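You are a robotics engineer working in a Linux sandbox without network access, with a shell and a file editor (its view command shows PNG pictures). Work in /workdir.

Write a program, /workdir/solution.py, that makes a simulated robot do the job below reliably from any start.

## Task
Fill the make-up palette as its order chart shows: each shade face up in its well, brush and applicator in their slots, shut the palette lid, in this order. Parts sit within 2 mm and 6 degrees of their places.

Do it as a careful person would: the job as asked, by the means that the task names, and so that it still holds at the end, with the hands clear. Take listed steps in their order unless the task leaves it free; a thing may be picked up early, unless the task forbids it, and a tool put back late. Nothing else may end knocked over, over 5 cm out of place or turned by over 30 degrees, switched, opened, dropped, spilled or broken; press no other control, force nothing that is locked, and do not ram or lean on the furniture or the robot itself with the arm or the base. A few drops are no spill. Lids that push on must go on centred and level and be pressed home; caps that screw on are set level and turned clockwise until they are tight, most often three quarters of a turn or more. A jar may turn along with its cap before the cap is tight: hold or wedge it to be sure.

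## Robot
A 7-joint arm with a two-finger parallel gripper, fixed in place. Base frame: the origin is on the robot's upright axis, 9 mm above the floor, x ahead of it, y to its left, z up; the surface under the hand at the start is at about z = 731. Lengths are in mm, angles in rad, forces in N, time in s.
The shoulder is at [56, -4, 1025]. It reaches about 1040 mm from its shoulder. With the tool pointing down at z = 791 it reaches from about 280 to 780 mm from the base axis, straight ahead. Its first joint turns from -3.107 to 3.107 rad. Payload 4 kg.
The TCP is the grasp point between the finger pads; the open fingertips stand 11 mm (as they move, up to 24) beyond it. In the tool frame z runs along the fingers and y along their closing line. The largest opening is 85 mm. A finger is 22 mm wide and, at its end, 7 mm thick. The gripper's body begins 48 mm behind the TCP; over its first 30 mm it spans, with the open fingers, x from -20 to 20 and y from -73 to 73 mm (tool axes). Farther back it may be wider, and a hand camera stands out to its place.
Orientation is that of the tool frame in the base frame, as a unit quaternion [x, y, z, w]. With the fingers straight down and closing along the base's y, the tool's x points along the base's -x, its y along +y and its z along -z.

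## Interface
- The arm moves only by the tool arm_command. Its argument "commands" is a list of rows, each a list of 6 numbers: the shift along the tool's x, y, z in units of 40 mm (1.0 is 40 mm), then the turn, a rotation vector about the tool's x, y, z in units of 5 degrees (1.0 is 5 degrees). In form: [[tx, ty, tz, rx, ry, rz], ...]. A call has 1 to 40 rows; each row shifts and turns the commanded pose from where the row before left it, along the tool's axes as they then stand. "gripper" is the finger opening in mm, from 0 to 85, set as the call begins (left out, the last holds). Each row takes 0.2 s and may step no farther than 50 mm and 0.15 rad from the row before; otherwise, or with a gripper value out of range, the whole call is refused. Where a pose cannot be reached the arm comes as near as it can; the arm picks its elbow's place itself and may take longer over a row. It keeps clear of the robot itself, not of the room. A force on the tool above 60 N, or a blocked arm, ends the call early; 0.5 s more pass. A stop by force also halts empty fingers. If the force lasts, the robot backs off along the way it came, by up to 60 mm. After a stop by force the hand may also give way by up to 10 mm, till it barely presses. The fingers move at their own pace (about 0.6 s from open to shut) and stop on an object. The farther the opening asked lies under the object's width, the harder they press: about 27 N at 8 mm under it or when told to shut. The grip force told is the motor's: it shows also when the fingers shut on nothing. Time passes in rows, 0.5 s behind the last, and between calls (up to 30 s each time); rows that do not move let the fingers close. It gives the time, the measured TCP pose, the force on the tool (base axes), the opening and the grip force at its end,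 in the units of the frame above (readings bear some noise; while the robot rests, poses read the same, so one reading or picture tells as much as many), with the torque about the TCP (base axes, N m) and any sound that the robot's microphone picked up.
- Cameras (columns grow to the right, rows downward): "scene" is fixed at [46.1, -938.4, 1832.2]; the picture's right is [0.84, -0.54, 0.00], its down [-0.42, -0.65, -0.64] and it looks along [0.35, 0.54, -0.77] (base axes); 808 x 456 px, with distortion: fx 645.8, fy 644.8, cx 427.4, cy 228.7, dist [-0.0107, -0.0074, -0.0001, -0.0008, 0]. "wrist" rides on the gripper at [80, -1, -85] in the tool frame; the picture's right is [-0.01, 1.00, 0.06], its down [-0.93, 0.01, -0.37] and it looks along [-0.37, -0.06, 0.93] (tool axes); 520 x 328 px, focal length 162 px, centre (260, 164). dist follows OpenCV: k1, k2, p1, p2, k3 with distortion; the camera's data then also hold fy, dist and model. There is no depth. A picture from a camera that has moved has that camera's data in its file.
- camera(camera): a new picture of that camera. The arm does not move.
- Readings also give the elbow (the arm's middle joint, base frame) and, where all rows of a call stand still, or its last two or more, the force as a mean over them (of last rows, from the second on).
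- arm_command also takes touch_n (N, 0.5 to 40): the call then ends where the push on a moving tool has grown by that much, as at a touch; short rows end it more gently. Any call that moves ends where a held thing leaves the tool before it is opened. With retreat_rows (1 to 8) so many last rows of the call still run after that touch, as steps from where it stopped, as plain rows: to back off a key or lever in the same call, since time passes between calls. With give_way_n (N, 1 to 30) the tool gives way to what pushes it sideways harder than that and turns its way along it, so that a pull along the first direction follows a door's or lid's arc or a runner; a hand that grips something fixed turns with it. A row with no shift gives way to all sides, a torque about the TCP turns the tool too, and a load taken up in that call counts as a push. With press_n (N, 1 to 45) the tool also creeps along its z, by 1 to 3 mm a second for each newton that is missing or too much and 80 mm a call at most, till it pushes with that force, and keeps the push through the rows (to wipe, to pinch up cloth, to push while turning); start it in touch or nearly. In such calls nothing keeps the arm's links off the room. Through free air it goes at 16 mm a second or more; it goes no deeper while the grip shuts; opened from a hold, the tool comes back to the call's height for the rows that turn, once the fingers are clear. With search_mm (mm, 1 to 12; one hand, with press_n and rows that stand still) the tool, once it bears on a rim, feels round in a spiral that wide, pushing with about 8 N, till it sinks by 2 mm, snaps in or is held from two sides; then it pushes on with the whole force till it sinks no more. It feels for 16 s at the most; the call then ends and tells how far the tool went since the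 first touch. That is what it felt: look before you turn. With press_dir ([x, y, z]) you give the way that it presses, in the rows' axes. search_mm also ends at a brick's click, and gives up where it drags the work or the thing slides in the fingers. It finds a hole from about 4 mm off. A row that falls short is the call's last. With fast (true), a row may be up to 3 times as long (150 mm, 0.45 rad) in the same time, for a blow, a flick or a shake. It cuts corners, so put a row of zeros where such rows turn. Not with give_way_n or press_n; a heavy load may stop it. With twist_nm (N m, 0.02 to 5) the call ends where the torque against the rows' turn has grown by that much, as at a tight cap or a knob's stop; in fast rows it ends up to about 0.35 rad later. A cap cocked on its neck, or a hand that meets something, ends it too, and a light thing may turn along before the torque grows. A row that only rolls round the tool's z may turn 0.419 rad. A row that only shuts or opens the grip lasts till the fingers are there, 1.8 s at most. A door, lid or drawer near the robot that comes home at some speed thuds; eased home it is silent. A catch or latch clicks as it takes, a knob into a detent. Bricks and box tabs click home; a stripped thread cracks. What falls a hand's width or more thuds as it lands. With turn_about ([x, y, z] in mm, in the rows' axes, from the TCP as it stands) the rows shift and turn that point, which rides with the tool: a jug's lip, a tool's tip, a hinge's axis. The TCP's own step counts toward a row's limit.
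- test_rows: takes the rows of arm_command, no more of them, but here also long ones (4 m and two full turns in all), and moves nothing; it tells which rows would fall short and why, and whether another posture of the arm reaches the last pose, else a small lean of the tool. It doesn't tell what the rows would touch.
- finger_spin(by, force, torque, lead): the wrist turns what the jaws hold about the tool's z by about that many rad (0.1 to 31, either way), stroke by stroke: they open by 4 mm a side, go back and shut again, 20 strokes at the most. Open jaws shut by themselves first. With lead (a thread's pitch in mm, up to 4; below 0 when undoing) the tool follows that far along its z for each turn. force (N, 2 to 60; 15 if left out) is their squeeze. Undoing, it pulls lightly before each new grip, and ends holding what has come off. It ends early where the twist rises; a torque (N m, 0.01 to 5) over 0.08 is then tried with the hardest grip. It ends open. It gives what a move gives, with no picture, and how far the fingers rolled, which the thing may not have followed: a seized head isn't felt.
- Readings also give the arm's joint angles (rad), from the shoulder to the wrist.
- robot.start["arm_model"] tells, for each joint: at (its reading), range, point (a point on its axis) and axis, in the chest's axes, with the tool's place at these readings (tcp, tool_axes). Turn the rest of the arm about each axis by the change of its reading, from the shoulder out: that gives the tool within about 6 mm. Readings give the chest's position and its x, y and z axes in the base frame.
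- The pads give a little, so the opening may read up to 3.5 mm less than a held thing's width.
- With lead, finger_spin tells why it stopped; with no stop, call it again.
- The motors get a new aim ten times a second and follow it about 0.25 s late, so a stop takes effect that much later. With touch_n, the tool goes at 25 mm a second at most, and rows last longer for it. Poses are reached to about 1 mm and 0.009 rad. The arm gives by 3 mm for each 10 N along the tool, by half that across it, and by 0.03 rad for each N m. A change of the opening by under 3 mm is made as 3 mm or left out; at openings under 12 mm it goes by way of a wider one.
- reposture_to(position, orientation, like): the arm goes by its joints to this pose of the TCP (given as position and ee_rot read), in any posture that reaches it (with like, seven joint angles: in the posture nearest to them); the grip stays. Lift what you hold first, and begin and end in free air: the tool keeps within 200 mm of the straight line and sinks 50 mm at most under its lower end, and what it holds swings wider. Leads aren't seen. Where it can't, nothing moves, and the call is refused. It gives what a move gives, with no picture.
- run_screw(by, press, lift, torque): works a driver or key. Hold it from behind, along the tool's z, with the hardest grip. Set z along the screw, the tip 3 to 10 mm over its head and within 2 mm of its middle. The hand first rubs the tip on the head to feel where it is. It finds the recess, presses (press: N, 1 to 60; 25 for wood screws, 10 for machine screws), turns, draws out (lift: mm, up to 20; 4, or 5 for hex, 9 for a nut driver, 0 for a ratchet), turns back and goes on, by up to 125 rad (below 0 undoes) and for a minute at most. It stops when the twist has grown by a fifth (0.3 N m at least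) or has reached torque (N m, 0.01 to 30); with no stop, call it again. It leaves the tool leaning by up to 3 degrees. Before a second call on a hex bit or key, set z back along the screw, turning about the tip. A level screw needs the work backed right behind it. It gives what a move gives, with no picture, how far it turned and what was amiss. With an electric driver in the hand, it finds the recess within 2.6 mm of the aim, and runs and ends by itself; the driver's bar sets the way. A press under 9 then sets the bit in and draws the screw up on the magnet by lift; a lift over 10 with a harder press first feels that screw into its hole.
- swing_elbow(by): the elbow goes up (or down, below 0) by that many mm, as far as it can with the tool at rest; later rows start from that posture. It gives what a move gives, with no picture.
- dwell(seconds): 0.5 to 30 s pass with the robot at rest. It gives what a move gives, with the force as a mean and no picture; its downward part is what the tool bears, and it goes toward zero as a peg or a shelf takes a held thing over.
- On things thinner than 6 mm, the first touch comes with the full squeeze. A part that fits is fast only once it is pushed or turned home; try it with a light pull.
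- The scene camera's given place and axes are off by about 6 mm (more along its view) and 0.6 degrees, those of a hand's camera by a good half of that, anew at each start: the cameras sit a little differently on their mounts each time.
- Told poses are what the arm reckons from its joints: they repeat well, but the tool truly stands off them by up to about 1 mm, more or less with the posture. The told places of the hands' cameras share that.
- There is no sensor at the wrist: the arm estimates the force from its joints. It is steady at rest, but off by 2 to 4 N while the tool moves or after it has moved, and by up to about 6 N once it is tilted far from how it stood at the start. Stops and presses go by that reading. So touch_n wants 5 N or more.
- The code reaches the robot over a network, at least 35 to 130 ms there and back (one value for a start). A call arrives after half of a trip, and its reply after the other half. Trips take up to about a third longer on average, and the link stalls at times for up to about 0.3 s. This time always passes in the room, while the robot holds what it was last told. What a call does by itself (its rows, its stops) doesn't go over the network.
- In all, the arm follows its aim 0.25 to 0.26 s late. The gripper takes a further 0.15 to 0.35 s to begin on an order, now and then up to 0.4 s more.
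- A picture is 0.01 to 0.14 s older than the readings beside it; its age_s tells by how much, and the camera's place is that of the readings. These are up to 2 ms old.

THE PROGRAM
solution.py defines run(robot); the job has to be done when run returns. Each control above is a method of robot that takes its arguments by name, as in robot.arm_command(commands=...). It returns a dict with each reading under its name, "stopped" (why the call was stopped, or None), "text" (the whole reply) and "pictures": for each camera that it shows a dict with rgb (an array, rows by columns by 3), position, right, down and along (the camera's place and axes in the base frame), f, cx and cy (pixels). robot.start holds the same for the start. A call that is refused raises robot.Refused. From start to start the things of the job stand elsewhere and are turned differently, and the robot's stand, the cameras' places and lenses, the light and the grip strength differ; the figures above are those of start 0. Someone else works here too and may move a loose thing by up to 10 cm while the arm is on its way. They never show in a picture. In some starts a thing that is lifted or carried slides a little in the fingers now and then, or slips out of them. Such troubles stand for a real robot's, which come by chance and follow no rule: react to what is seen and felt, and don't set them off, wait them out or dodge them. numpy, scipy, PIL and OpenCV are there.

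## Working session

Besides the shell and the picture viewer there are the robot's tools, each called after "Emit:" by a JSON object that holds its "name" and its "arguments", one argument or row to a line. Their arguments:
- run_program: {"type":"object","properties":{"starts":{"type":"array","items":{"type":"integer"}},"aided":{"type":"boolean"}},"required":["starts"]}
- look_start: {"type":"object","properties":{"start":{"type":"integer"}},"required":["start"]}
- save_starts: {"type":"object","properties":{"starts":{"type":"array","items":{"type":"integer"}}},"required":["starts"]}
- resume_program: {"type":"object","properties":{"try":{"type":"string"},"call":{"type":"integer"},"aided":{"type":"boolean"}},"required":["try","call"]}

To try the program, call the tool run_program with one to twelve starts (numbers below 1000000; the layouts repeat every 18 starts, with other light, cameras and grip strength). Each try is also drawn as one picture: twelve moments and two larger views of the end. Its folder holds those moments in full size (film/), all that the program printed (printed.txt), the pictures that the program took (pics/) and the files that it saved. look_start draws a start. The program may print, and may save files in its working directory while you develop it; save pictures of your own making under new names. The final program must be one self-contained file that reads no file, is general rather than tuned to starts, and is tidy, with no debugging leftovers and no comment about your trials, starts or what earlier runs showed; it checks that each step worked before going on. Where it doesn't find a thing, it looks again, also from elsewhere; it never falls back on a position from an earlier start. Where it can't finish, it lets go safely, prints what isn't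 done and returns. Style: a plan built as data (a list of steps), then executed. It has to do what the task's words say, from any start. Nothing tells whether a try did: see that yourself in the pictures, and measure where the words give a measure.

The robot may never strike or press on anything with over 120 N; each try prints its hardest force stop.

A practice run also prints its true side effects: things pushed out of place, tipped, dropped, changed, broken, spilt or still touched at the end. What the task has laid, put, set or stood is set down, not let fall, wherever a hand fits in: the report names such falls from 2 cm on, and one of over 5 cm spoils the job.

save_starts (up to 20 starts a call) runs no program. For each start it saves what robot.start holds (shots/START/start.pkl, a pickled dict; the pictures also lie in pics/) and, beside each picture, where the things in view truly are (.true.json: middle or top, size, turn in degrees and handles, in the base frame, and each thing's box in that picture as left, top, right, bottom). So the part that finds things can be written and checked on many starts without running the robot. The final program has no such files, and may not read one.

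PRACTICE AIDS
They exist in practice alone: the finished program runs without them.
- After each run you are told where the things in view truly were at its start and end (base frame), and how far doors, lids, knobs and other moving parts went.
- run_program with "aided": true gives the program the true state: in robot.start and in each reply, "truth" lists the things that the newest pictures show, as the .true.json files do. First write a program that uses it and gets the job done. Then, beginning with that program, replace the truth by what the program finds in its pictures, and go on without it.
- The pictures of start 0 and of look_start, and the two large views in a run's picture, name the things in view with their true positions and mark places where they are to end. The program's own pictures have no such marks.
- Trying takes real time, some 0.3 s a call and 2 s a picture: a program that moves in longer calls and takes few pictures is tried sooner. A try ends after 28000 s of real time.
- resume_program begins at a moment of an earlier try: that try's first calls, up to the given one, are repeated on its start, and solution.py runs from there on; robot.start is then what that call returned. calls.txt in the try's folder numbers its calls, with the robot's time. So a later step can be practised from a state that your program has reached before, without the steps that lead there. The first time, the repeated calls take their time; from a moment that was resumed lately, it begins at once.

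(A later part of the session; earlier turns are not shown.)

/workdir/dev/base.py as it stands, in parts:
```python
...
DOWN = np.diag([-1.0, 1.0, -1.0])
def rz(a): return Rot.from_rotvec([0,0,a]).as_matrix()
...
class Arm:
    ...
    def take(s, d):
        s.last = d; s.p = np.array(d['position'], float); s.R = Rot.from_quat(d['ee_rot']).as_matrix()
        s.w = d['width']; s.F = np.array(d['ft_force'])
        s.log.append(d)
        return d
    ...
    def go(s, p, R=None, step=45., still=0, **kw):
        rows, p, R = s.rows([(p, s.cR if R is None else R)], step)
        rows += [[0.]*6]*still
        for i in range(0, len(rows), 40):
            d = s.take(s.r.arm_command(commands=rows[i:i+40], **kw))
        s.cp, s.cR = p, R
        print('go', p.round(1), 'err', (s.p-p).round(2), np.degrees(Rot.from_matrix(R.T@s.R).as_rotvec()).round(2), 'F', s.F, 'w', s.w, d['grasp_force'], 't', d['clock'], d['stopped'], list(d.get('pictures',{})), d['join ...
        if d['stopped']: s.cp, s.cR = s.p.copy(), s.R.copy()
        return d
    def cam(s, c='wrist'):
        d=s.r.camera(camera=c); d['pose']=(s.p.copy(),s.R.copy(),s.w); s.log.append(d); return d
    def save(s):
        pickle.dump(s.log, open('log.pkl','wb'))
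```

View /workdir/v/a.png

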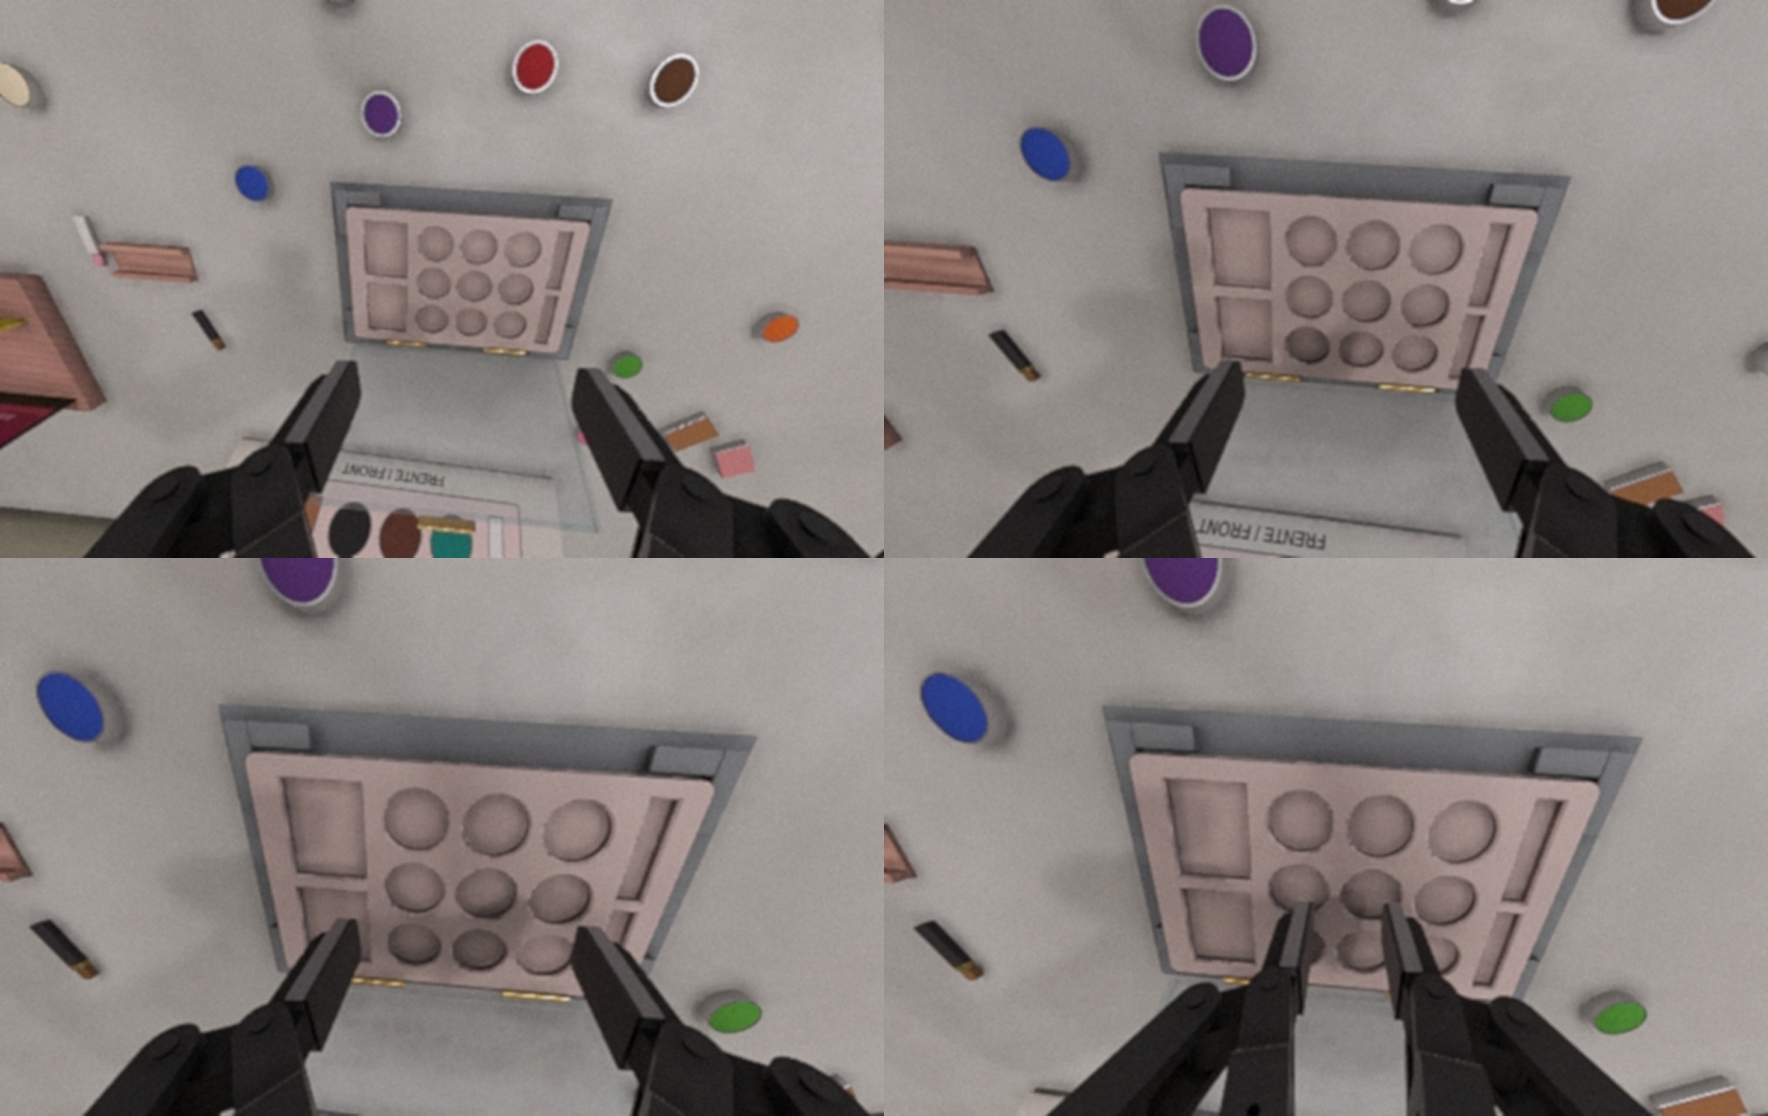

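View /workdir/v/b.png

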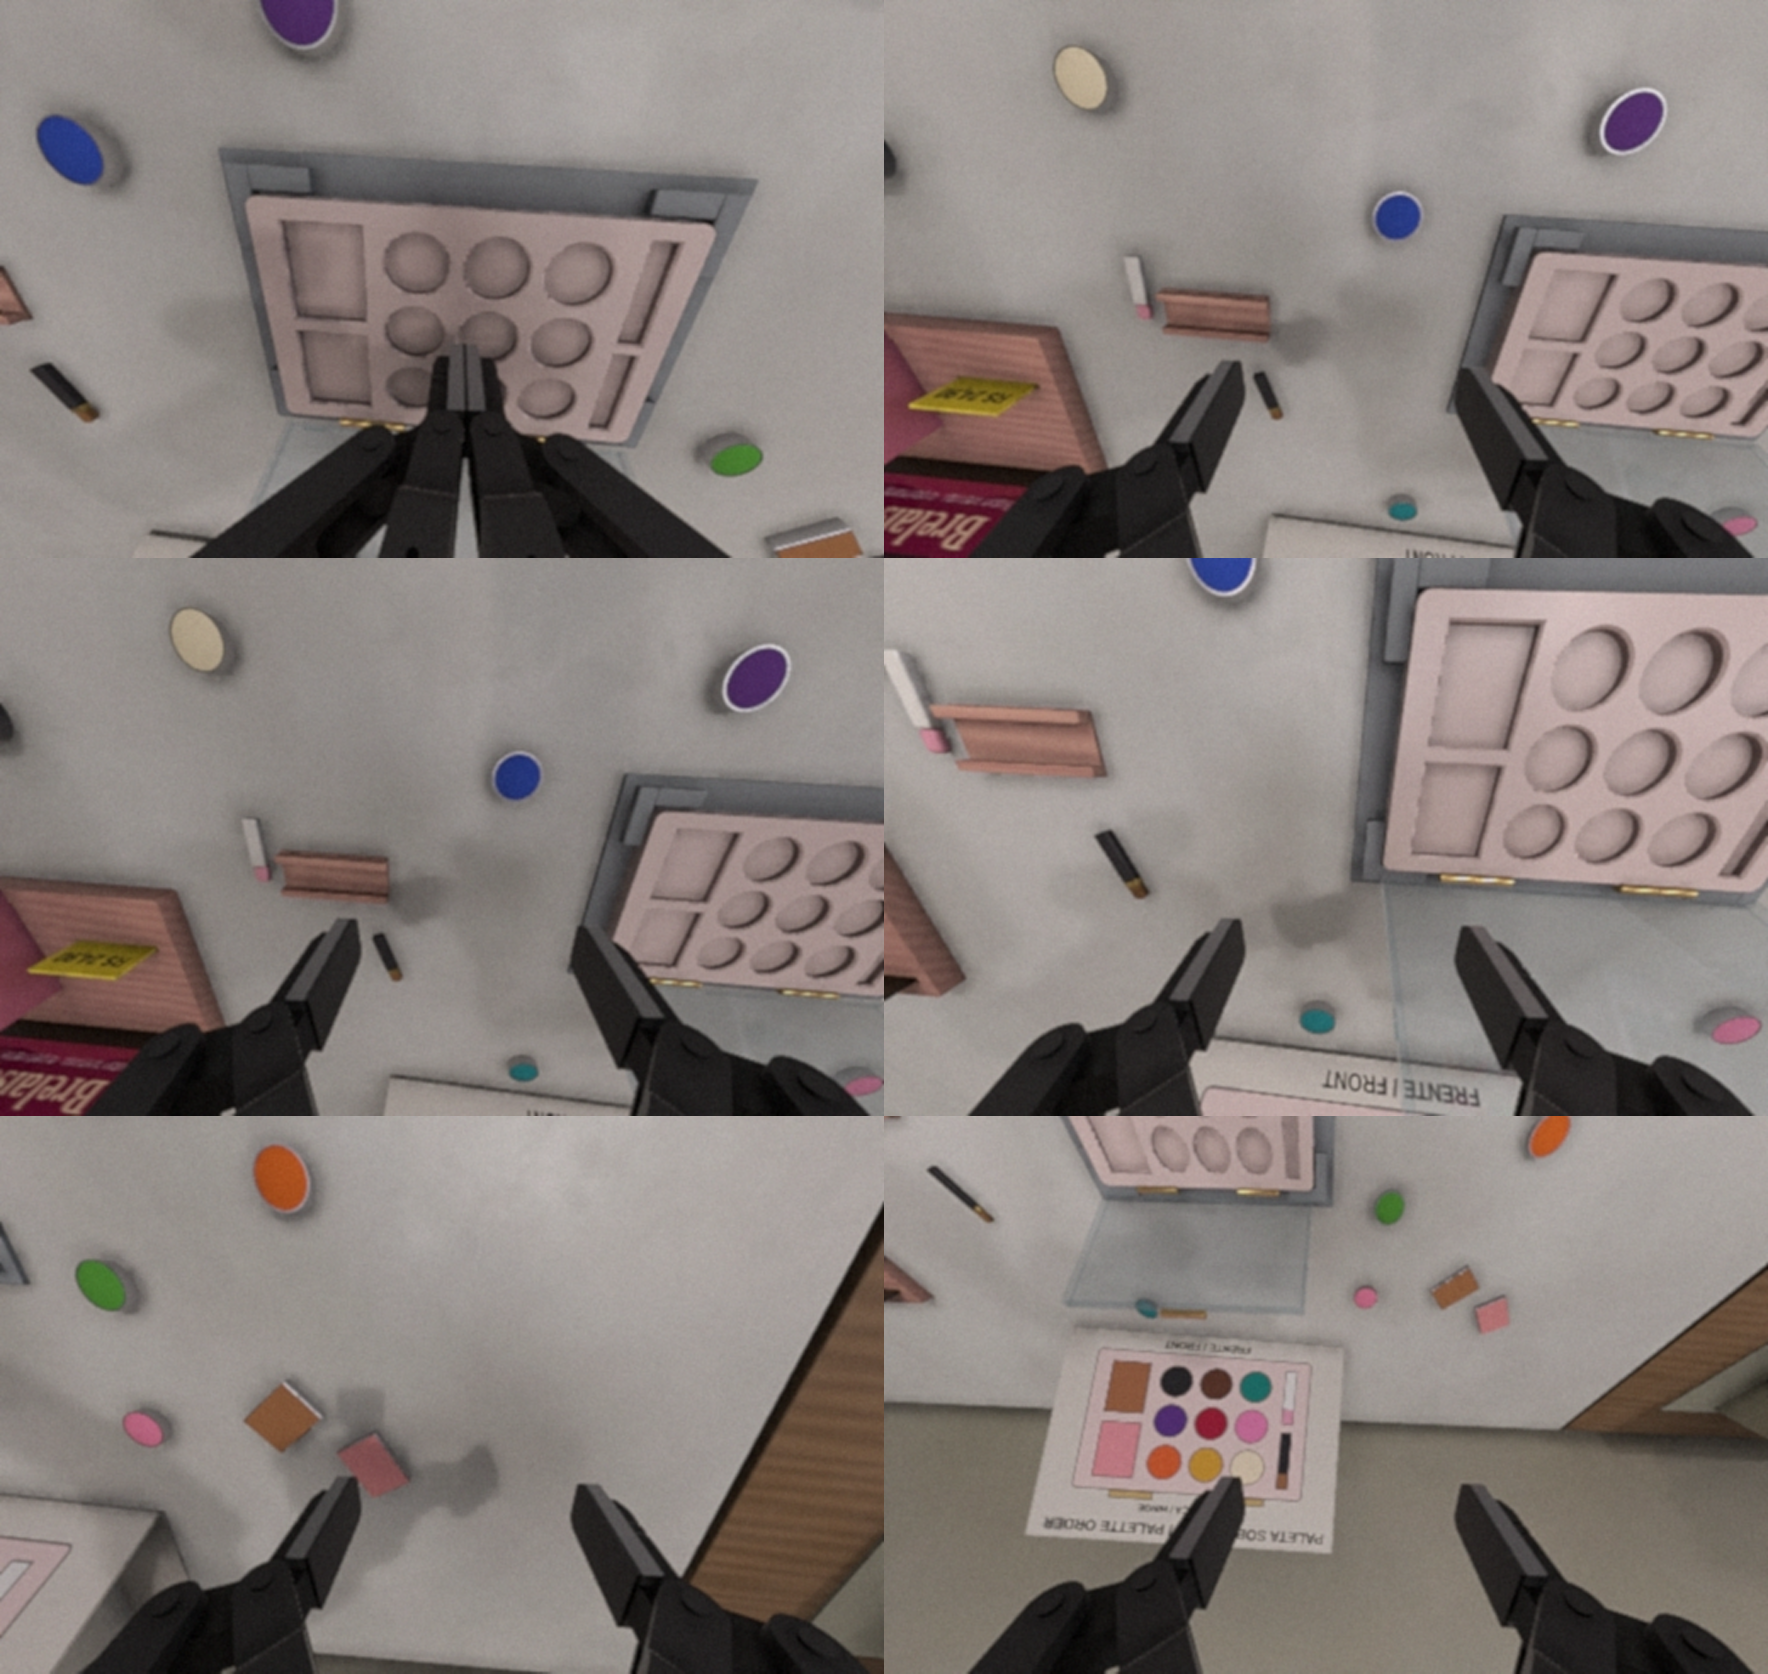

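```bash
cd /workdir; cat > dev/util.py <<'EOF'
import numpy as np, cv2, pickle, json
def load(run): return pickle.load(open(f'/workdir/runs/{run}/log.pkl','rb'))
def proj(c,P):
    d=P-c['position']; z=d@c['along']
    return np.stack([c['cx']+c['f']*(d@c['right'])/z, c['cy']+c.get('fy',c['f'])*(d@c['down'])/z],-1)
def ortho(c,o,ex,ey,w,h,res):
    u,v=np.meshgrid((np.arange(w)-w/2)*res,(np.arange(h)-h/2)*res)
    P=np.asarray(o,float)+u[...,None]*ex+v[...,None]*ey
    m=proj(c,P).astype(np.float32)-0.5
    return cv2.remap(c['rgb'],m[...,0],m[...,1],cv2.INTER_CUBIC)
def show(name,im): cv2.imwrite(f'/workdir/v/{name}.png',np.ascontiguousarray(im[...,::-1] if im.ndim==3 else im))
def grid(ims,n):
    h=max(i.shape[0] for i in ims); w=max(i.shape[1] for i in ims)
    ims=[cv2.copyMakeBorder(i,0,h-i.shape[0],0,w-i.shape[1],0) for i in ims]
    while len(ims)%n: ims.append(np.zeros_like(ims[0]))
    return np.vstack([np.hstack(ims[i:i+n]) for i in range(0,len(ims),n)])
def truth(s):
    T={}
    for c in ('scene','wrist'):
        for t in json.load(open(f'/workdir/shots/{s}/pics/000_{c}.true.json'))['things']: T[t['name']]=t
    return T
EOF
cd dev; python3 -c "
from util import *
L=load('005_start0')
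print(L[12]['text']); print(L[12].keys())
ims=[]
a=np.radians(-93.6); ex=np.array([np.cos(a),np.sin(a),0]); ey=np.array([np.sin(a),-np.cos(a),0])
for i in (4,6):
    c=L[i]['pictures']['wrist']; print({k:v for k,v in c.items() if k!='rgb'},L[i]['pose'])
    im=ortho(c,[541,-163,747],ex,ey,1250,850,0.2); ims.append(np.clip((im.astype(float)-60)*2,0,255).astype(np.uint8))
show('a',np.vstack(ims))
"
```

```text
clock: 14.9
position: [503.1, -370.4, 834.1]
ee_rot: [-0.001, 1.0, 0.0, -0.001]
ft_force: [-0.3, 0.3, 1.7]
moment: [0.01, -0.08, 0.11]
width: 84.8
grasp_force: 0.0
joint angles: [-1.192, 1.51, -1.822, 1.267, 1.587, 1.833, 3.063]
elbow: [203.0, -395.0, 1057.2]
out of reach, approached as far as the arm can: row 6 (row 6: joint 7 at its end (1 is at the shoulder); short by 31.0 mm and 0.0 rad)
joints allow a turn about the tool's z of: [6.109, 0.0]
chest position: [-0.0, -0.1, 1024.8]
chest axes: [[1.0, 0.0, 0.0], [0.0, 1.0, 0.0], [0.0, 0.0, 1.0]]
dict_keys(['stopped', 'text', 'clock', 'position', 'ee_rot', 'ft_force', 'moment', 'width', 'grasp_force', 'joint angles', 'elbow', 'out of reach, approached as far as the arm can', "joints allow a turn about the tool's z of", 'chest position', 'chest axes', 'truth', 'pictures'])
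{'position': array([ 458.5, -162.5,  914.1]), 'right': array([ 0.0111,  0.998 , -0.0612]), 'down': array([0.9288, 0.0124, 0.3703]), 'along': array([ 0.3704, -0.061 , -0.9269]), 'f': 162.5, 'cx': 260.0, 'cy': 164.0, 'age_s': 0.047} (array([ 539.5, -163.2,  830. ]), array([[-1.,  0.,  0.],
       [ 0.,  1.,  0.],
       [ 0.,  0., -1.]]), 85.1)
{'position': array([ 458.7, -161.8,  874.1]), 'right': array([ 0.0103,  0.9981, -0.0609]), 'down': array([0.9292, 0.013 , 0.3692]), 'along': array([ 0.3693, -0.0604, -0.9274]), 'f': 162.5, 'cx': 260.0, 'cy': 164.0, 'age_s': 0.054} (array([ 539.8, -162.3,  790.4]), array([[-0.999996  , -0.00199799, -0.00200199],
       [-0.00200199,  0.999996  ,  0.00199799],
       [ 0.00199799,  0.00200199, -0.999996  ]]), 85.1)
```

View /workdir/v/a.png

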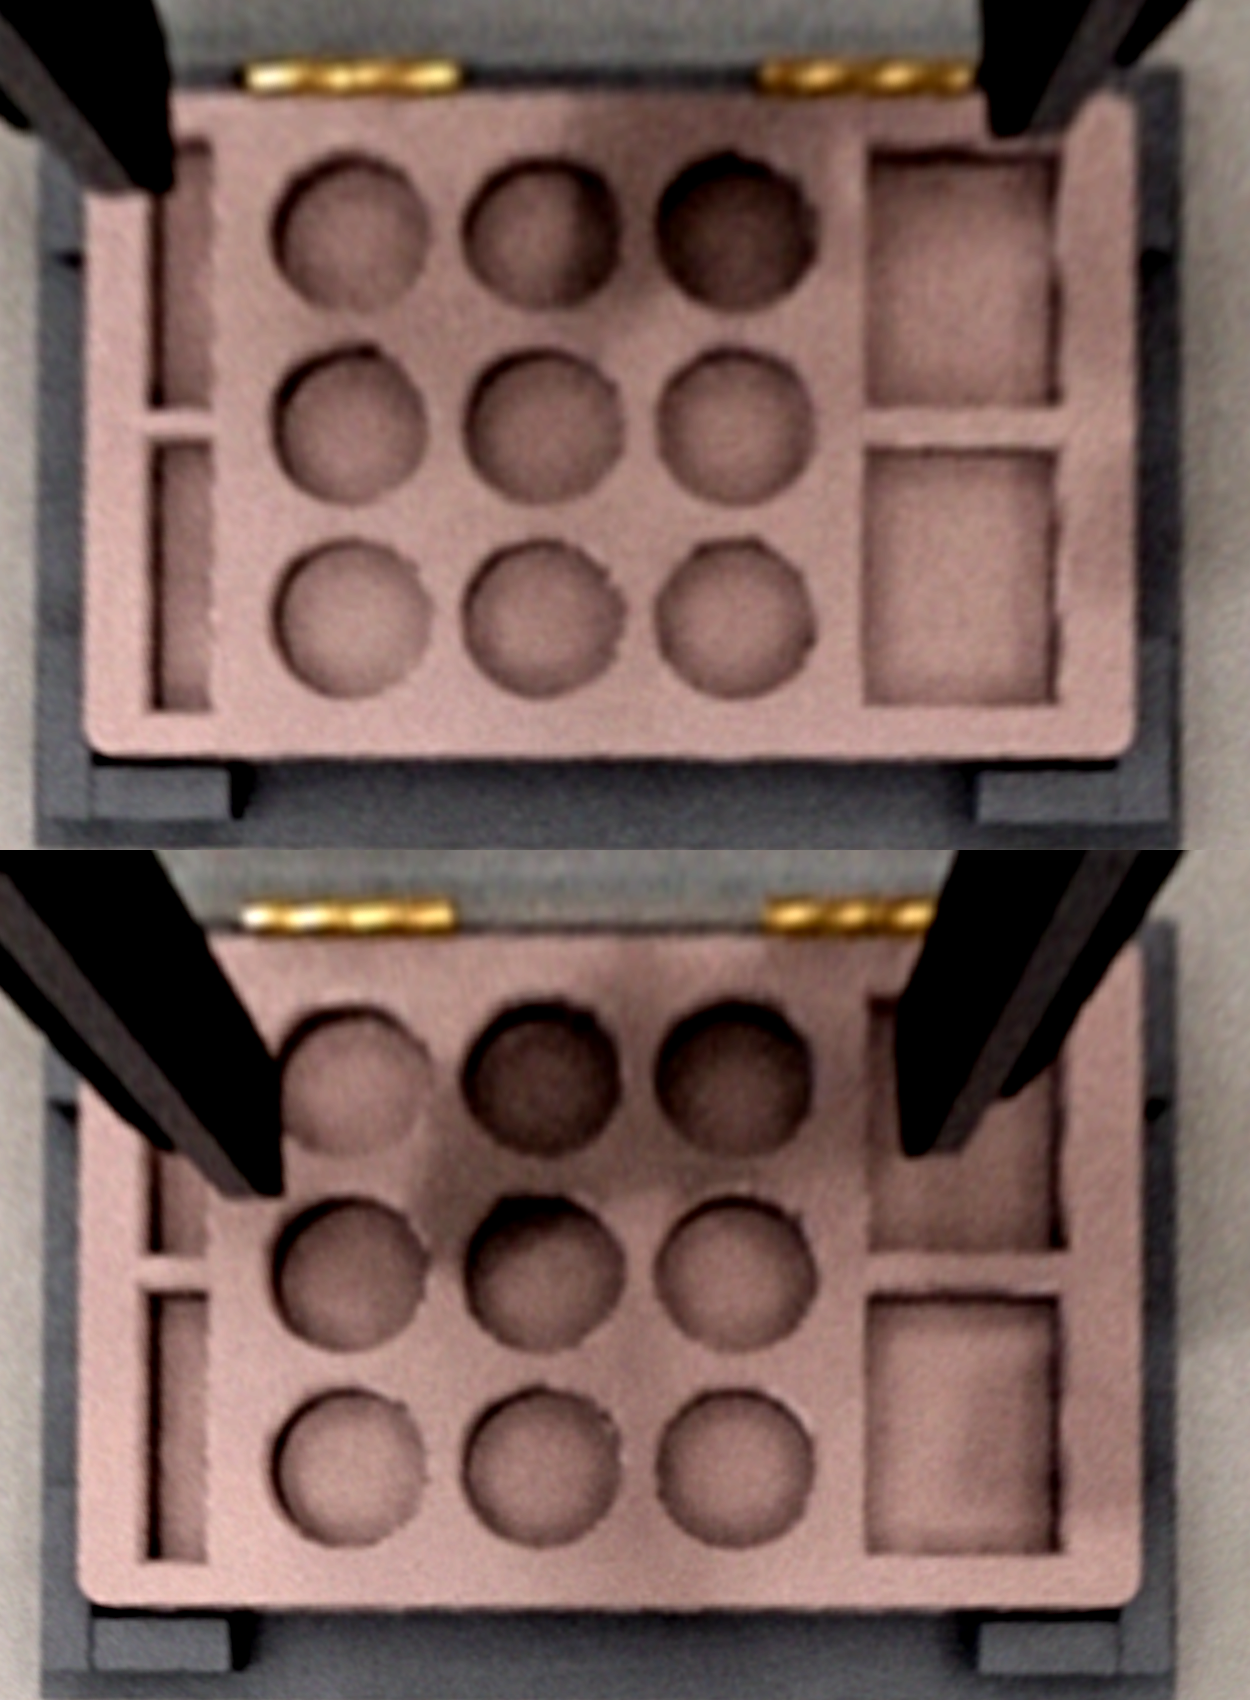

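View /workdir/runs/005_start0/film.png

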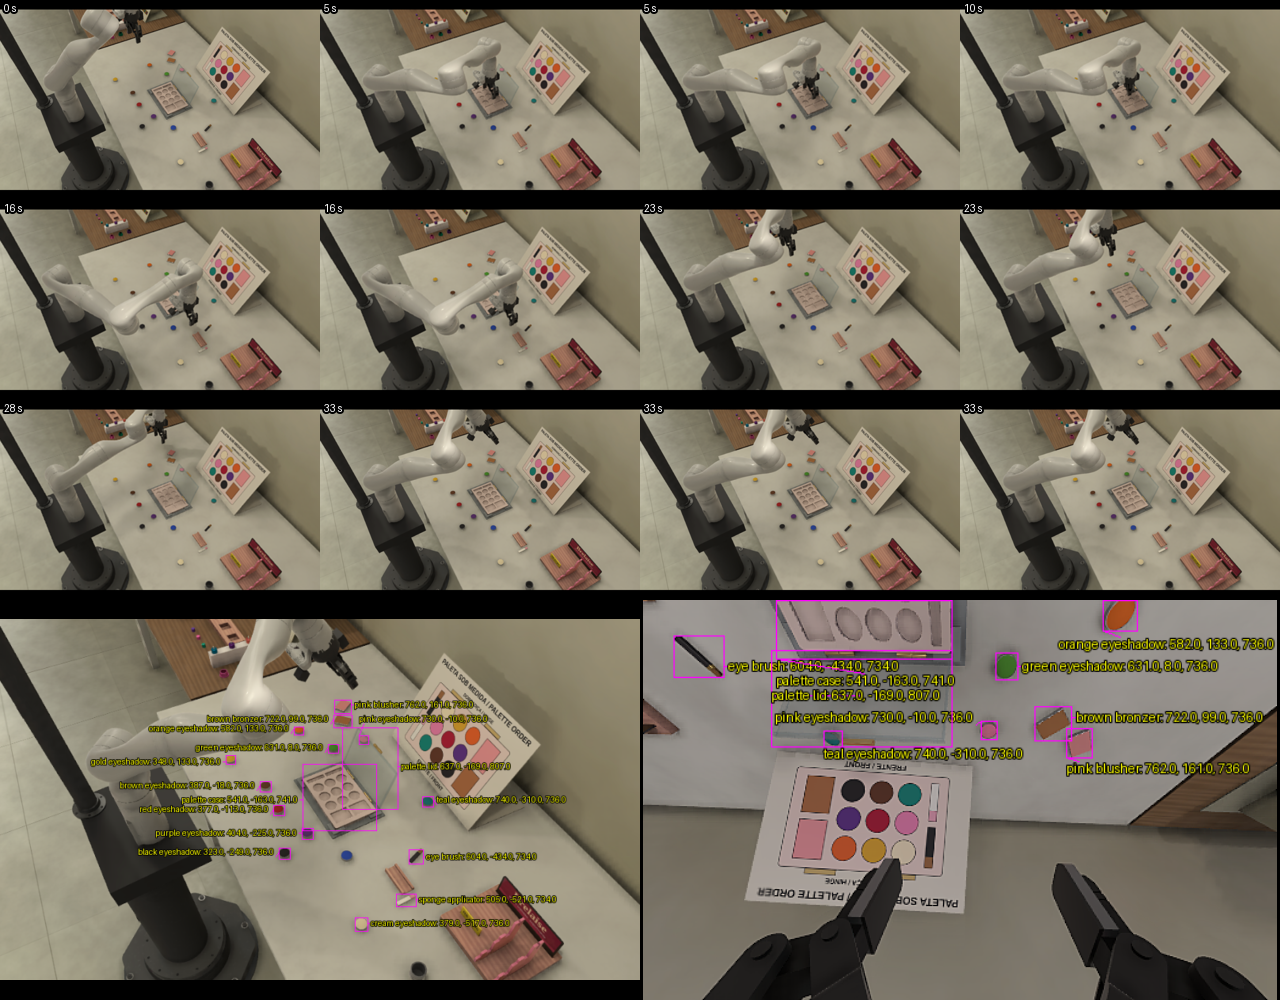

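```bash
cd /workdir; python3 - <<'EOF'
s=open('dev/base.py').read()
s=s.replace("if d['stopped']: s.cp","if d['stopped'] or 'out of reach' in d['text']: print(d['text']); s.cp")
open('dev/base.py','w').write(s)
EOF
cat dev/base.py - > solution.py <<'EOF'

def run(robot):
    a = Arm(robot)
    q=np.array(robot.start['joint angles'])
    like=q.copy(); like[4]-=np.pi*np.sign(q[4]); like[5]*=-1; like[6]-=np.pi*np.sign(q[6])
    try:
        d=a.take(robot.reposture_to(position=list(a.p),orientation=[0,1,0,0],like=[float(v) for v in like])); print(d['text'])
        a.cp,a.cR=a.p.copy(),a.R.copy()
    except robot.Refused as e:
        print('refused',e)
    for p in ([450,0,950],[380,-500,950],[650,-400,950],[770,0,950],[600,450,950],[330,550,950],[330,0,950],[480,-163,950],[480,60,950]):
        a.go(p)
    for w in (85,45,30,12,0):
        a.go([480,60,770],gripper=w,still=4)
        a.go([480,60,735],touch_n=6,step=2)
        d=a.take(robot.dwell(seconds=0.5)); print('dwell',a.p,a.F); a.cp=a.p.copy()
    a.go([480,60,800],gripper=85,still=4); a.cam(); a.cam('scene')
    a.go([480,60,800],rz(1.0)@DOWN,gripper=45,still=4); a.cam(); a.cam('scene')
    a.go([480,60,800],rz(-0.57)@DOWN,gripper=0,still=4); a.cam('scene')
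    a.go([480,60,950],DOWN)
    # lid
    piv=np.array([606,-167,747.]); n=np.array([0.998,-0.063,0]); up=np.array([0,0,1.])
    R=rz(-0.063)@DOWN
    def tip(ang,r): return piv+r*(-n*np.cos(np.radians(ang))+up*np.sin(np.radians(ang)))
    a.go(tip(125,115)+up*100+n*11,R)
    a.go(tip(125,115)+up*24+n*20,R); a.cam()
    for ang in (110,100,90,80,70,60,45,30,15):
        a.go(tip(ang,110)+up*24+n*13,R,step=5)
        d=a.cam()
        print(ang,[t['now'] for t in d['truth'] if 'lid' in t['name']])
    a.cam('scene')
    a.save()
EOF
```

```text
(no output)
```

Emit:
{"name": "run_program", "arguments": {
  "starts": [0],
  "aided": true
}}

```text
start 0: the program ran to its end; ended at 101 s after 56 calls; force stops 0; side effects: the hand isn't clear of pal case lid; picture: runs/006_start0/film.png
truly, at the start (base frame, mm): cream eyeshadow middle [379.0, -517.0, 736.0], turned 161.0 degrees; gold eyeshadow middle [348.0, 133.0, 736.0], turned -135.0 degrees; orange eyeshadow middle [582.0, 133.0, 736.0], turned -139.0 degrees; pink eyeshadow middle [730.0, -10.0, 736.0], turned 176.0 degrees; red eyeshadow middle [377.0, -113.0, 736.0], turned 16.0 degrees; purple eyeshadow middle [404.0, -225.0, 736.0], turned -78.0 degrees; teal eyeshadow middle [740.0, -310.0, 736.0], turned -3.0 degrees; brown eyeshadow middle [387.0, -18.0, 736.0], turned 45.0 degrees; black eyeshadow middle [323.0, -249.0, 736.0], turned -61.0 degrees; pink blusher middle [762.0, 161.0, 736.0], turned 119.0 degrees; brown bronzer middle [722.0, 99.0, 736.0], turned 39.0 degrees; eye brush middle [604.0, -434.0, 734.0], turned -75.0 degrees; sponge applicator middle [505.0, -521.0, 734.0], turned 87.0 degrees; palette lid middle [637.0, -169.0, 807.0], turned to 111.2 degrees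 (shut 0.0, open 125.0); green eyeshadow middle [631.0, 8.0, 736.0], turned -74.0 degrees; palette case middle [541.0, -163.0, 741.0], turned -94.0 degrees
truly, at the end (base frame, mm): cream eyeshadow middle [379.0, -517.0, 736.0], turned 161.0 degrees; gold eyeshadow middle [348.0, 133.0, 736.0], turned -135.0 degrees; pink eyeshadow middle [730.0, -10.0, 736.0], turned 176.0 degrees; red eyeshadow middle [377.0, -113.0, 736.0], turned 16.0 degrees; purple eyeshadow middle [404.0, -225.0, 736.0], turned -78.0 degrees; teal eyeshadow middle [740.0, -310.0, 736.0], turned -3.0 degrees; brown eyeshadow middle [387.0, -18.0, 736.0], turned 45.0 degrees; black eyeshadow middle [323.0, -249.0, 736.0], turned -61.0 degrees; pink blusher middle [762.0, 161.0, 736.0], turned 119.0 degrees; brown bronzer middle [722.0, 99.0, 736.0], turned 39.0 degrees; eye brush middle [604.0, -434.0, 734.0], turned -75.0 degrees; sponge applicator middle [505.0, -521.0, 734.0], turned 87.0 degrees; palette lid middle [540.0, -163.0, 757.0], turned to 2.6 degrees (shut 0.0, open 125.0); palette case middle [541.0, -163.0, 741.0], turned -94.0 degrees; blue eyeshadow middle [453.0, -340.0, 736.0], turned -86.0 degrees; green eyeshadow middle [631.0, 8.0, 736.0], turned -74.0 degrees
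truly, parts that move: palette lid turns from 0 (shut) to 125 (open) degrees: 111.2 at the start, 2.6 to 111.2 on the way, 2.6 at the end
-0.3 -0.7  1.2] w 84.8 0.0 t 72.2 None [] [-0.595, 1.204, -1.419, 1.897, -1.869, -1.321, -1.237]
go [480.  60. 800.] err [-1.   0.4  0.1] [0.3  0.16 0.07] F [ 0.9 -0.4  1. ] w 44.8 0.1 t 75.3 None [] [-0.599, 1.295, -1.518, 1.89, -1.815, -1.442, -0.271]
go [480.  60. 800.] err [-0.5  0.4 -0.3] [-0.03 -0.11  0.08] F [0.7 0.6 0. ] w 0.0 22.1 t 79.2 None [] [-0.586, 1.145, -1.347, 1.89, -1.925, -1.244, -1.768]
go [480.  60. 950.] err [-0.7  2.2 -0.4] [ 0.23 -0.34  0.23] F [ 0.  -0.7  0.9] w 0.0 21.5 t 81.6 None [] [-0.632, 1.011, -1.656, 1.707, -2.131, -1.571, -1.103]
go [ 682.8 -171.8  941.2] err [-0.21  2.95  0.9 ] [ 0.22 -0.24 -0.17] F [-0.6  0.5  0.9] w 0.0 21.6 t 84.3 None [] [-0.583, 1.204, -1.48, 0.747, -1.885, -1.773, -0.239]
go [ 691.8 -172.4  865.2] err [-0.79  1.92 -0.2 ] [ 0.23 -0.12 -0.06] F [0.4 0.2 2. ] w 0.0 21.4 t 86.0 None [] [-0.606, 1.311, -1.461, 0.833, -1.831, -1.665, -0.286]
go [ 656.5 -170.2  874.4] err [-0.72  0.99  0.03] [ 0.34 -0.13 -0.06] F [1.7 0.3 0.9] w 0.0 21.5 t 88.2 None [] [-0.703, 1.276, -1.48, 1.025, -1.864, -1.648, -0.38]
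110 [102.8]
go [ 638.  -169.   879.3] err [-0.84  1.72  0.07] [ 0.23 -0.12 -0.06] F [0.5 0.4 0.1] w 0.0 21.6 t 89.7 None [] [-0.747, 1.257, -1.491, 1.112, -1.883, -1.641, -0.424]
100 [94.8]
go [ 619.  -167.8  881. ] err [-0.47  1.12  0.5 ] [ 0.22 -0.24 -0.06] F [3.3 1.  1.1] w 0.0 22.0 t 91.1 None [] [-0.792, 1.25, -1.515, 1.197, -1.885, -1.637, -0.468]
90 [86.2]
go [ 599.9 -166.6  879.3] err [-0.41  1.42 -0.23] [ 0.22 -0.24  0.06] F [ 1.9 -1.2  1.8] w 0.0 22.4 t 92.5 None [] [-0.836, 1.239, -1.522, 1.286, -1.897, -1.618, -0.51]
80 [76.0]
go [ 581.4 -165.4  874.4] err [-0.83  1.25  0.33] [ 0.34 -0.13 -0.06] F [1.  0.7 2.1] w 0.0 22.2 t 93.9 None [] [-0.878, 1.241, -1.538, 1.368, -1.895, -1.607, -0.552]
70 [66.1]
go [ 564.1 -164.4  866.3] err [0.12 1.05 0.14] [ 0.34 -0.13 -0.06] F [1.8 0.4 0.4] w 0.0 22.2 t 95.4 None [] [-0.915, 1.241, -1.536, 1.443, -1.897, -1.58, -0.586]
60 [56.3]
go [ 541.3 -162.9  848.8] err [-0.75  1.62 -0.18] [ 0.23 -0.12 -0.06] F [0.9 0.  1.6] w 0.0 22.0 t 97.2 None [] [-0.963, 1.258, -1.538, 1.552, -1.881, -1.546, -0.641]
45 [3.1]
go [ 523.9 -161.8  826. ] err [-0.2   1.72 -0.1 ] [ 0.23 -0.12 -0.06] F [1.1 0.7 1.8] w 0.0 22.0 t 99.0 None [] [-0.995, 1.278, -1.513, 1.634, -1.857, -1.497, -0.682]
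30 [2.6]
go [ 512.9 -161.1  799.5] err [ 0.17  0.93 -0.17] [ 0.23 -0.12 -0.06] F [-0.1  0.9  2.9] w 0.0 22.3 t 100.8 None [] [-1.014, 1.314, -1.487, 1.691, -1.813, -1.461, -0.714]
15 [2.6]
```

```bash
cd /workdir/runs/; cd $(ls | tail -1); pwd; grep -v -e '^chest' -e '^ee_rot' -e '^moment' -e '^width' -e ^grasp -e ^clock printed.txt | cut -c1-250
```

```text
/workdir/runs/006_start0
position: [458.9, 31.8, 1067.6]
ft_force: [-0.2, -0.6, 2.0]
joint angles: [-0.775, 0.691, -1.602, 1.515, -2.449, -1.632, -0.78]
elbow: [238.8, -192.9, 1353.0]
go [450.   0. 950.] err [-1.1  0.1 -0.8] [0. 0. 0.] F [-0.5 -0.2  0.5] w 85.1 0.1 t 16.2 None [] [-0.857, 0.82, -1.522, 1.813, -2.3, -1.368, -0.857]
go [ 380. -500.  950.] err [-3.6  1.   0.3] [0.23 0.12 0.46] F [ 0.  -1.4  0.8] w 85.1 0.1 t 20.0 None [] [-1.461, 1.138, -1.491, 1.042, -1.983, -1.719, 0.401]
go [ 650. -400.  950.] err [-23.   -7.2  -1.1] [0.11 0.   0.34] F [0.  2.1 1.2] w 85.1 0.2 t 23.1 None [] [-0.62, 1.262, -1.3, 0.021, -1.848, -1.871, 0.599]
position: [627.0, -407.2, 948.9]
ft_force: [0.0, 2.1, 1.2]
joint angles: [-0.62, 1.262, -1.3, 0.021, -1.848, -1.871, 0.599]
elbow: [379.1, -239.9, 1158.9]
out of reach, approached as far as the arm can: row 7 (row 7: joint 4 at its end (1 is at the shoulder); short by 21.0 mm and 0.0 rad)
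joints allow a turn about the tool's z of: [3.491, -2.443]
go [770.   0. 950.] err [-12.1 -29.7   0.2] [-0.   -0.34  0.  ] F [ 1.3 -1.6 -0.2] w 85.1 0.0 t 26.7 None [] [-0.038, 1.26, -1.368, 0.024, -1.778, -1.869, 0.014]
position: [757.9, -29.7, 950.2]
ft_force: [1.3, -1.6, -0.2]
joint angles: [-0.038, 1.26, -1.368, 0.024, -1.778, -1.869, 0.014]
elbow: [458.0, -25.9, 1159.0]
out of reach, approached as far as the arm can: row 10 (row 10: joint 4 at its end (1 is at the shoulder); short by 31.0 mm and 0.0 rad)
joints allow a turn about the tool's z of: [2.967, -2.967]
go [600. 450. 950.] err [-2.  -1.1 -1. ] [-0.34 -0.23  0.  ] F [ 0.5 -0.4  1.1] w 85.1 0.0 t 32.1 None [] [0.689, 1.262, -1.452, 0.051, -1.702, -1.861, -0.742]
go [330. 550. 950.] err [-1.3  1.3 -0.1] [0. 0. 0.] F [0.3 1.6 1.6] w 85.1 0.1 t 34.6 None [] [0.721, 1.192, -1.559, 0.923, -1.876, -1.789, -1.674]
go [330.   0. 950.] err [ 0.4  1.6 -0.6] [-0.11  0.11  0.  ] F [0.8 1.1 0.3] w 85.1 0.0 t 38.5 None [] [-0.89, 1.145, -2.1, 2.149, -2.215, -1.73, -1.428]
go [ 480. -163.  950.] err [-0.9  2.1 -0.6] [-0.34  0.46 -0.11] F [-0.6  1.1  1.7] w 85.1 0.1 t 40.1 None [] [-1.07, 1.187, -1.815, 1.62, -1.979, -1.775, -0.639]
go [480.  60. 950.] err [-0.1  0.7 -1.2] [-0.11  0.11  0.  ] F [0.4 0.9 0.8] w 85.1 0.1 t 42.4 None [] [-0.635, 1.026, -1.674, 1.709, -2.117, -1.583, -1.107]
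go [480.  60. 770.] err [-0.7  0.1 -0.5] [-0.11  0.11  0.  ] F [ 1.  -0.7  1.7] w 85.1 0.0 t 44.6 None [] [-0.592, 1.288, -1.408, 1.913, -1.784, -1.325, -1.272]
go [480.  60. 735.] err [-0.2 -0.2  7.2] [-0.23  0.11  0.  ] F [ 0.8 -0.1  2.7] w 85.1 0.4 t 48.6 stopped in row 17: the force on the tool changed by as much as was asked; the commanded pose now lies on the row's line, as far along as the tool got []
position: [479.8, 59.8, 742.2]
ft_force: [0.8, -0.1, 2.7]
joint angles: [-0.583, 1.332, -1.361, 1.92, -1.724, -1.295, -1.29]
elbow: [394.1, -233.0, 1130.0]
joints allow a turn about the tool's z of: [2.793, -4.363]
stopped in row 17: the force on the tool changed by as much as was asked; the commanded pose now lies on the row's line, as far along as the tool got
dwell [479.9  59.8 742.2] [ 1.  -0.1  2.4]
go [480.  60. 770.] err [-0.7  1.  -0.7] [ 0.11 -0.   -0.  ] F [ 0.1  0.7 -1. ] w 45.1 0.1 t 51.2 None [] [-0.588, 1.278, -1.396, 1.913, -1.791, -1.312, -1.271]
go [480.  60. 735.] err [ 0.   0.3 17.7] [0. 0. 0.] F [-0.3 -0.4  1.9] w 45.1 0.1 t 53.9 stopped in row 11: the force on the tool changed by as much as was asked; the commanded pose now lies on the row's line, as far along as the tool got [] [-0.585,
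position: [480.0, 60.3, 752.7]
ft_force: [-0.3, -0.4, 1.9]
joint angles: [-0.585, 1.309, -1.374, 1.916, -1.752, -1.3, -1.281]
elbow: [391.8, -232.2, 1140.0]
joints allow a turn about the tool's z of: [2.793, -4.363]
stopped in row 11: the force on the tool changed by as much as was asked; the commanded pose now lies on the row's line, as far along as the tool got
dwell [480.2  60.2 752.8] [ 0.  -0.5  1.8]
go [480.  60. 770.] err [-0.4  0.5  0.3] [ 0.11 -0.11 -0.  ] F [ 1.7 -0.4  1.3] w 30.5 0.0 t 56.5 None [] [-0.59, 1.274, -1.396, 1.911, -1.794, -1.311, -1.269]
go [480.  60. 735.] err [-0.1  0.3 19.5] [0. 0. 0.] F [0.9 1.2 4.5] w 30.5 0.0 t 59.0 stopped in row 10: the force on the tool changed by as much as was asked; the commanded pose now lies on the row's line, as far along as the tool got [] [-0.583, 1.
position: [479.9, 60.3, 754.5]
ft_force: [0.9, 1.2, 4.5]
joint angles: [-0.583, 1.295, -1.365, 1.916, -1.765, -1.286, -1.276]
elbow: [390.9, -231.0, 1146.1]
joints allow a turn about the tool's z of: [2.793, -4.363]
stopped in row 10: the force on the tool changed by as much as was asked; the commanded pose now lies on the row's line, as far along as the tool got
dwell [480.1  60.2 754.5] [1.1 1.3 4.1]
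go [480.  60. 770.] err [-0.6  0.1  0. ] [ 0.11 -0.   -0.  ] F [1.1 1.5 0.1] w 12.3 0.1 t 61.6 None [] [-0.588, 1.264, -1.384, 1.913, -1.801, -1.297, -1.264]
go [480.  60. 735.] err [-0.1  0.3 20.3] [ 0.11  0.11 -0.  ] F [1.4 0.4 1.5] w 12.3 0.1 t 64.3 stopped in row 11: the force on the tool changed by as much as was asked; the commanded pose now lies on the row's line, as far along as the tool got [] [-
position: [479.9, 60.3, 755.3]
ft_force: [1.4, 0.4, 1.5]
joint angles: [-0.581, 1.281, -1.351, 1.915, -1.775, -1.272, -1.272]
elbow: [390.0, -229.1, 1151.1]
joints allow a turn about the tool's z of: [2.793, -4.363]
stopped in row 11: the force on the tool changed by as much as was asked; the commanded pose now lies on the row's line, as far along as the tool got
dwell [480.1  60.3 755.3] [1.7 0.5 0.9]
go [480.  60. 770.] err [-0.5 -0.2  0.3] [ 0.   -0.11  0.  ] F [-0.6 -0.4  0.2] w 0.0 19.4 t 66.9 None [] [-0.588, 1.251, -1.372, 1.913, -1.81, -1.283, -1.258]
go [480.  60. 735.] err [ 0.  -0.5 20.2] [-0.11 -0.11  0.  ] F [ 0.3 -0.3  2.7] w 0.0 20.0 t 69.6 stopped in row 11: the force on the tool changed by as much as was asked; the commanded pose now lies on the row's line, as far along as the tool got []
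position: [480.0, 59.5, 755.2]
ft_force: [0.3, -0.3, 2.7]
joint angles: [-0.583, 1.281, -1.349, 1.916, -1.775, -1.269, -1.271]
elbow: [389.0, -230.0, 1150.9]
joints allow a turn about the tool's z of: [2.793, -4.363]
stopped in row 11: the force on the tool changed by as much as was asked; the commanded pose now lies on the row's line, as far along as the tool got
dwell [480.1  59.3 755.2] [ 0.5 -0.5  2.2]
go [480.  60. 800.] err [-0.5  0.5  0. ] [ 0.34 -0.11 -0.12] F [-0.3 -0.7  1.2] w 84.8 0.0 t 72.2 None [] [-0.595, 1.204, -1.419, 1.897, -1.869, -1.321, -1.237]
go [480.  60. 800.] err [-1.   0.4  0.1] [0.3  0.16 0.07] F [ 0.9 -0.4  1. ] w 44.8 0.1 t 75.3 None [] [-0.599, 1.295, -1.518, 1.89, -1.815, -1.442, -0.271]
go [480.  60. 800.] err [-0.5  0.4 -0.3] [-0.03 -0.11  0.08] F [0.7 0.6 0. ] w 0.0 22.1 t 79.2 None [] [-0.586, 1.145, -1.347, 1.89, -1.925, -1.244, -1.768]
go [480.  60. 950.] err [-0.7  2.2 -0.4] [ 0.23 -0.34  0.23] F [ 0.  -0.7  0.9] w 0.0 21.5 t 81.6 None [] [-0.632, 1.011, -1.656, 1.707, -2.131, -1.571, -1.103]
go [ 682.8 -171.8  941.2] err [-0.21  2.95  0.9 ] [ 0.22 -0.24 -0.17] F [-0.6  0.5  0.9] w 0.0 21.6 t 84.3 None [] [-0.583, 1.204, -1.48, 0.747, -1.885, -1.773, -0.239]
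go [ 691.8 -172.4  865.2] err [-0.79  1.92 -0.2 ] [ 0.23 -0.12 -0.06] F [0.4 0.2 2. ] w 0.0 21.4 t 86.0 None [] [-0.606, 1.311, -1.461, 0.833, -1.831, -1.665, -0.286]
go [ 656.5 -170.2  874.4] err [-0.72  0.99  0.03] [ 0.34 -0.13 -0.06] F [1.7 0.3 0.9] w 0.0 21.5 t 88.2 None [] [-0.703, 1.276, -1.48, 1.025, -1.864, -1.648, -0.38]
110 [102.8]
go [ 638.  -169.   879.3] err [-0.84  1.72  0.07] [ 0.23 -0.12 -0.06] F [0.5 0.4 0.1] w 0.0 21.6 t 89.7 None [] [-0.747, 1.257, -1.491, 1.112, -1.883, -1.641, -0.424]
100 [94.8]
go [ 619.  -167.8  881. ] err [-0.47  1.12  0.5 ] [ 0.22 -0.24 -0.06] F [3.3 1.  1.1] w 0.0 22.0 t 91.1 None [] [-0.792, 1.25, -1.515, 1.197, -1.885, -1.637, -0.468]
90 [86.2]
go [ 599.9 -166.6  879.3] err [-0.41  1.42 -0.23] [ 0.22 -0.24  0.06] F [ 1.9 -1.2  1.8] w 0.0 22.4 t 92.5 None [] [-0.836, 1.239, -1.522, 1.286, -1.897, -1.618, -0.51]
80 [76.0]
go [ 581.4 -165.4  874.4] err [-0.83  1.25  0.33] [ 0.34 -0.13 -0.06] F [1.  0.7 2.1] w 0.0 22.2 t 93.9 None [] [-0.878, 1.241, -1.538, 1.368, -1.895, -1.607, -0.552]
70 [66.1]
go [ 564.1 -164.4  866.3] err [0.12 1.05 0.14] [ 0.34 -0.13 -0.06] F [1.8 0.4 0.4] w 0.0 22.2 t 95.4 None [] [-0.915, 1.241, -1.536, 1.443, -1.897, -1.58, -0.586]
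60 [56.3]
go [ 541.3 -162.9  848.8] err [-0.75  1.62 -0.18] [ 0.23 -0.12 -0.06] F [0.9 0.  1.6] w 0.0 22.0 t 97.2 None [] [-0.963, 1.258, -1.538, 1.552, -1.881, -1.546, -0.641]
45 [3.1]
go [ 523.9 -161.8  826. ] err [-0.2   1.72 -0.1 ] [ 0.23 -0.12 -0.06] F [1.1 0.7 1.8] w 0.0 22.0 t 99.0 None [] [-0.995, 1.278, -1.513, 1.634, -1.857, -1.497, -0.682]
30 [2.6]
go [ 512.9 -161.1  799.5] err [ 0.17  0.93 -0.17] [ 0.23 -0.12 -0.06] F [-0.1  0.9  2.9] w 0.0 22.3 t 100.8 None [] [-1.014, 1.314, -1.487, 1.691, -1.813, -1.461, -0.714]
15 [2.6]
```

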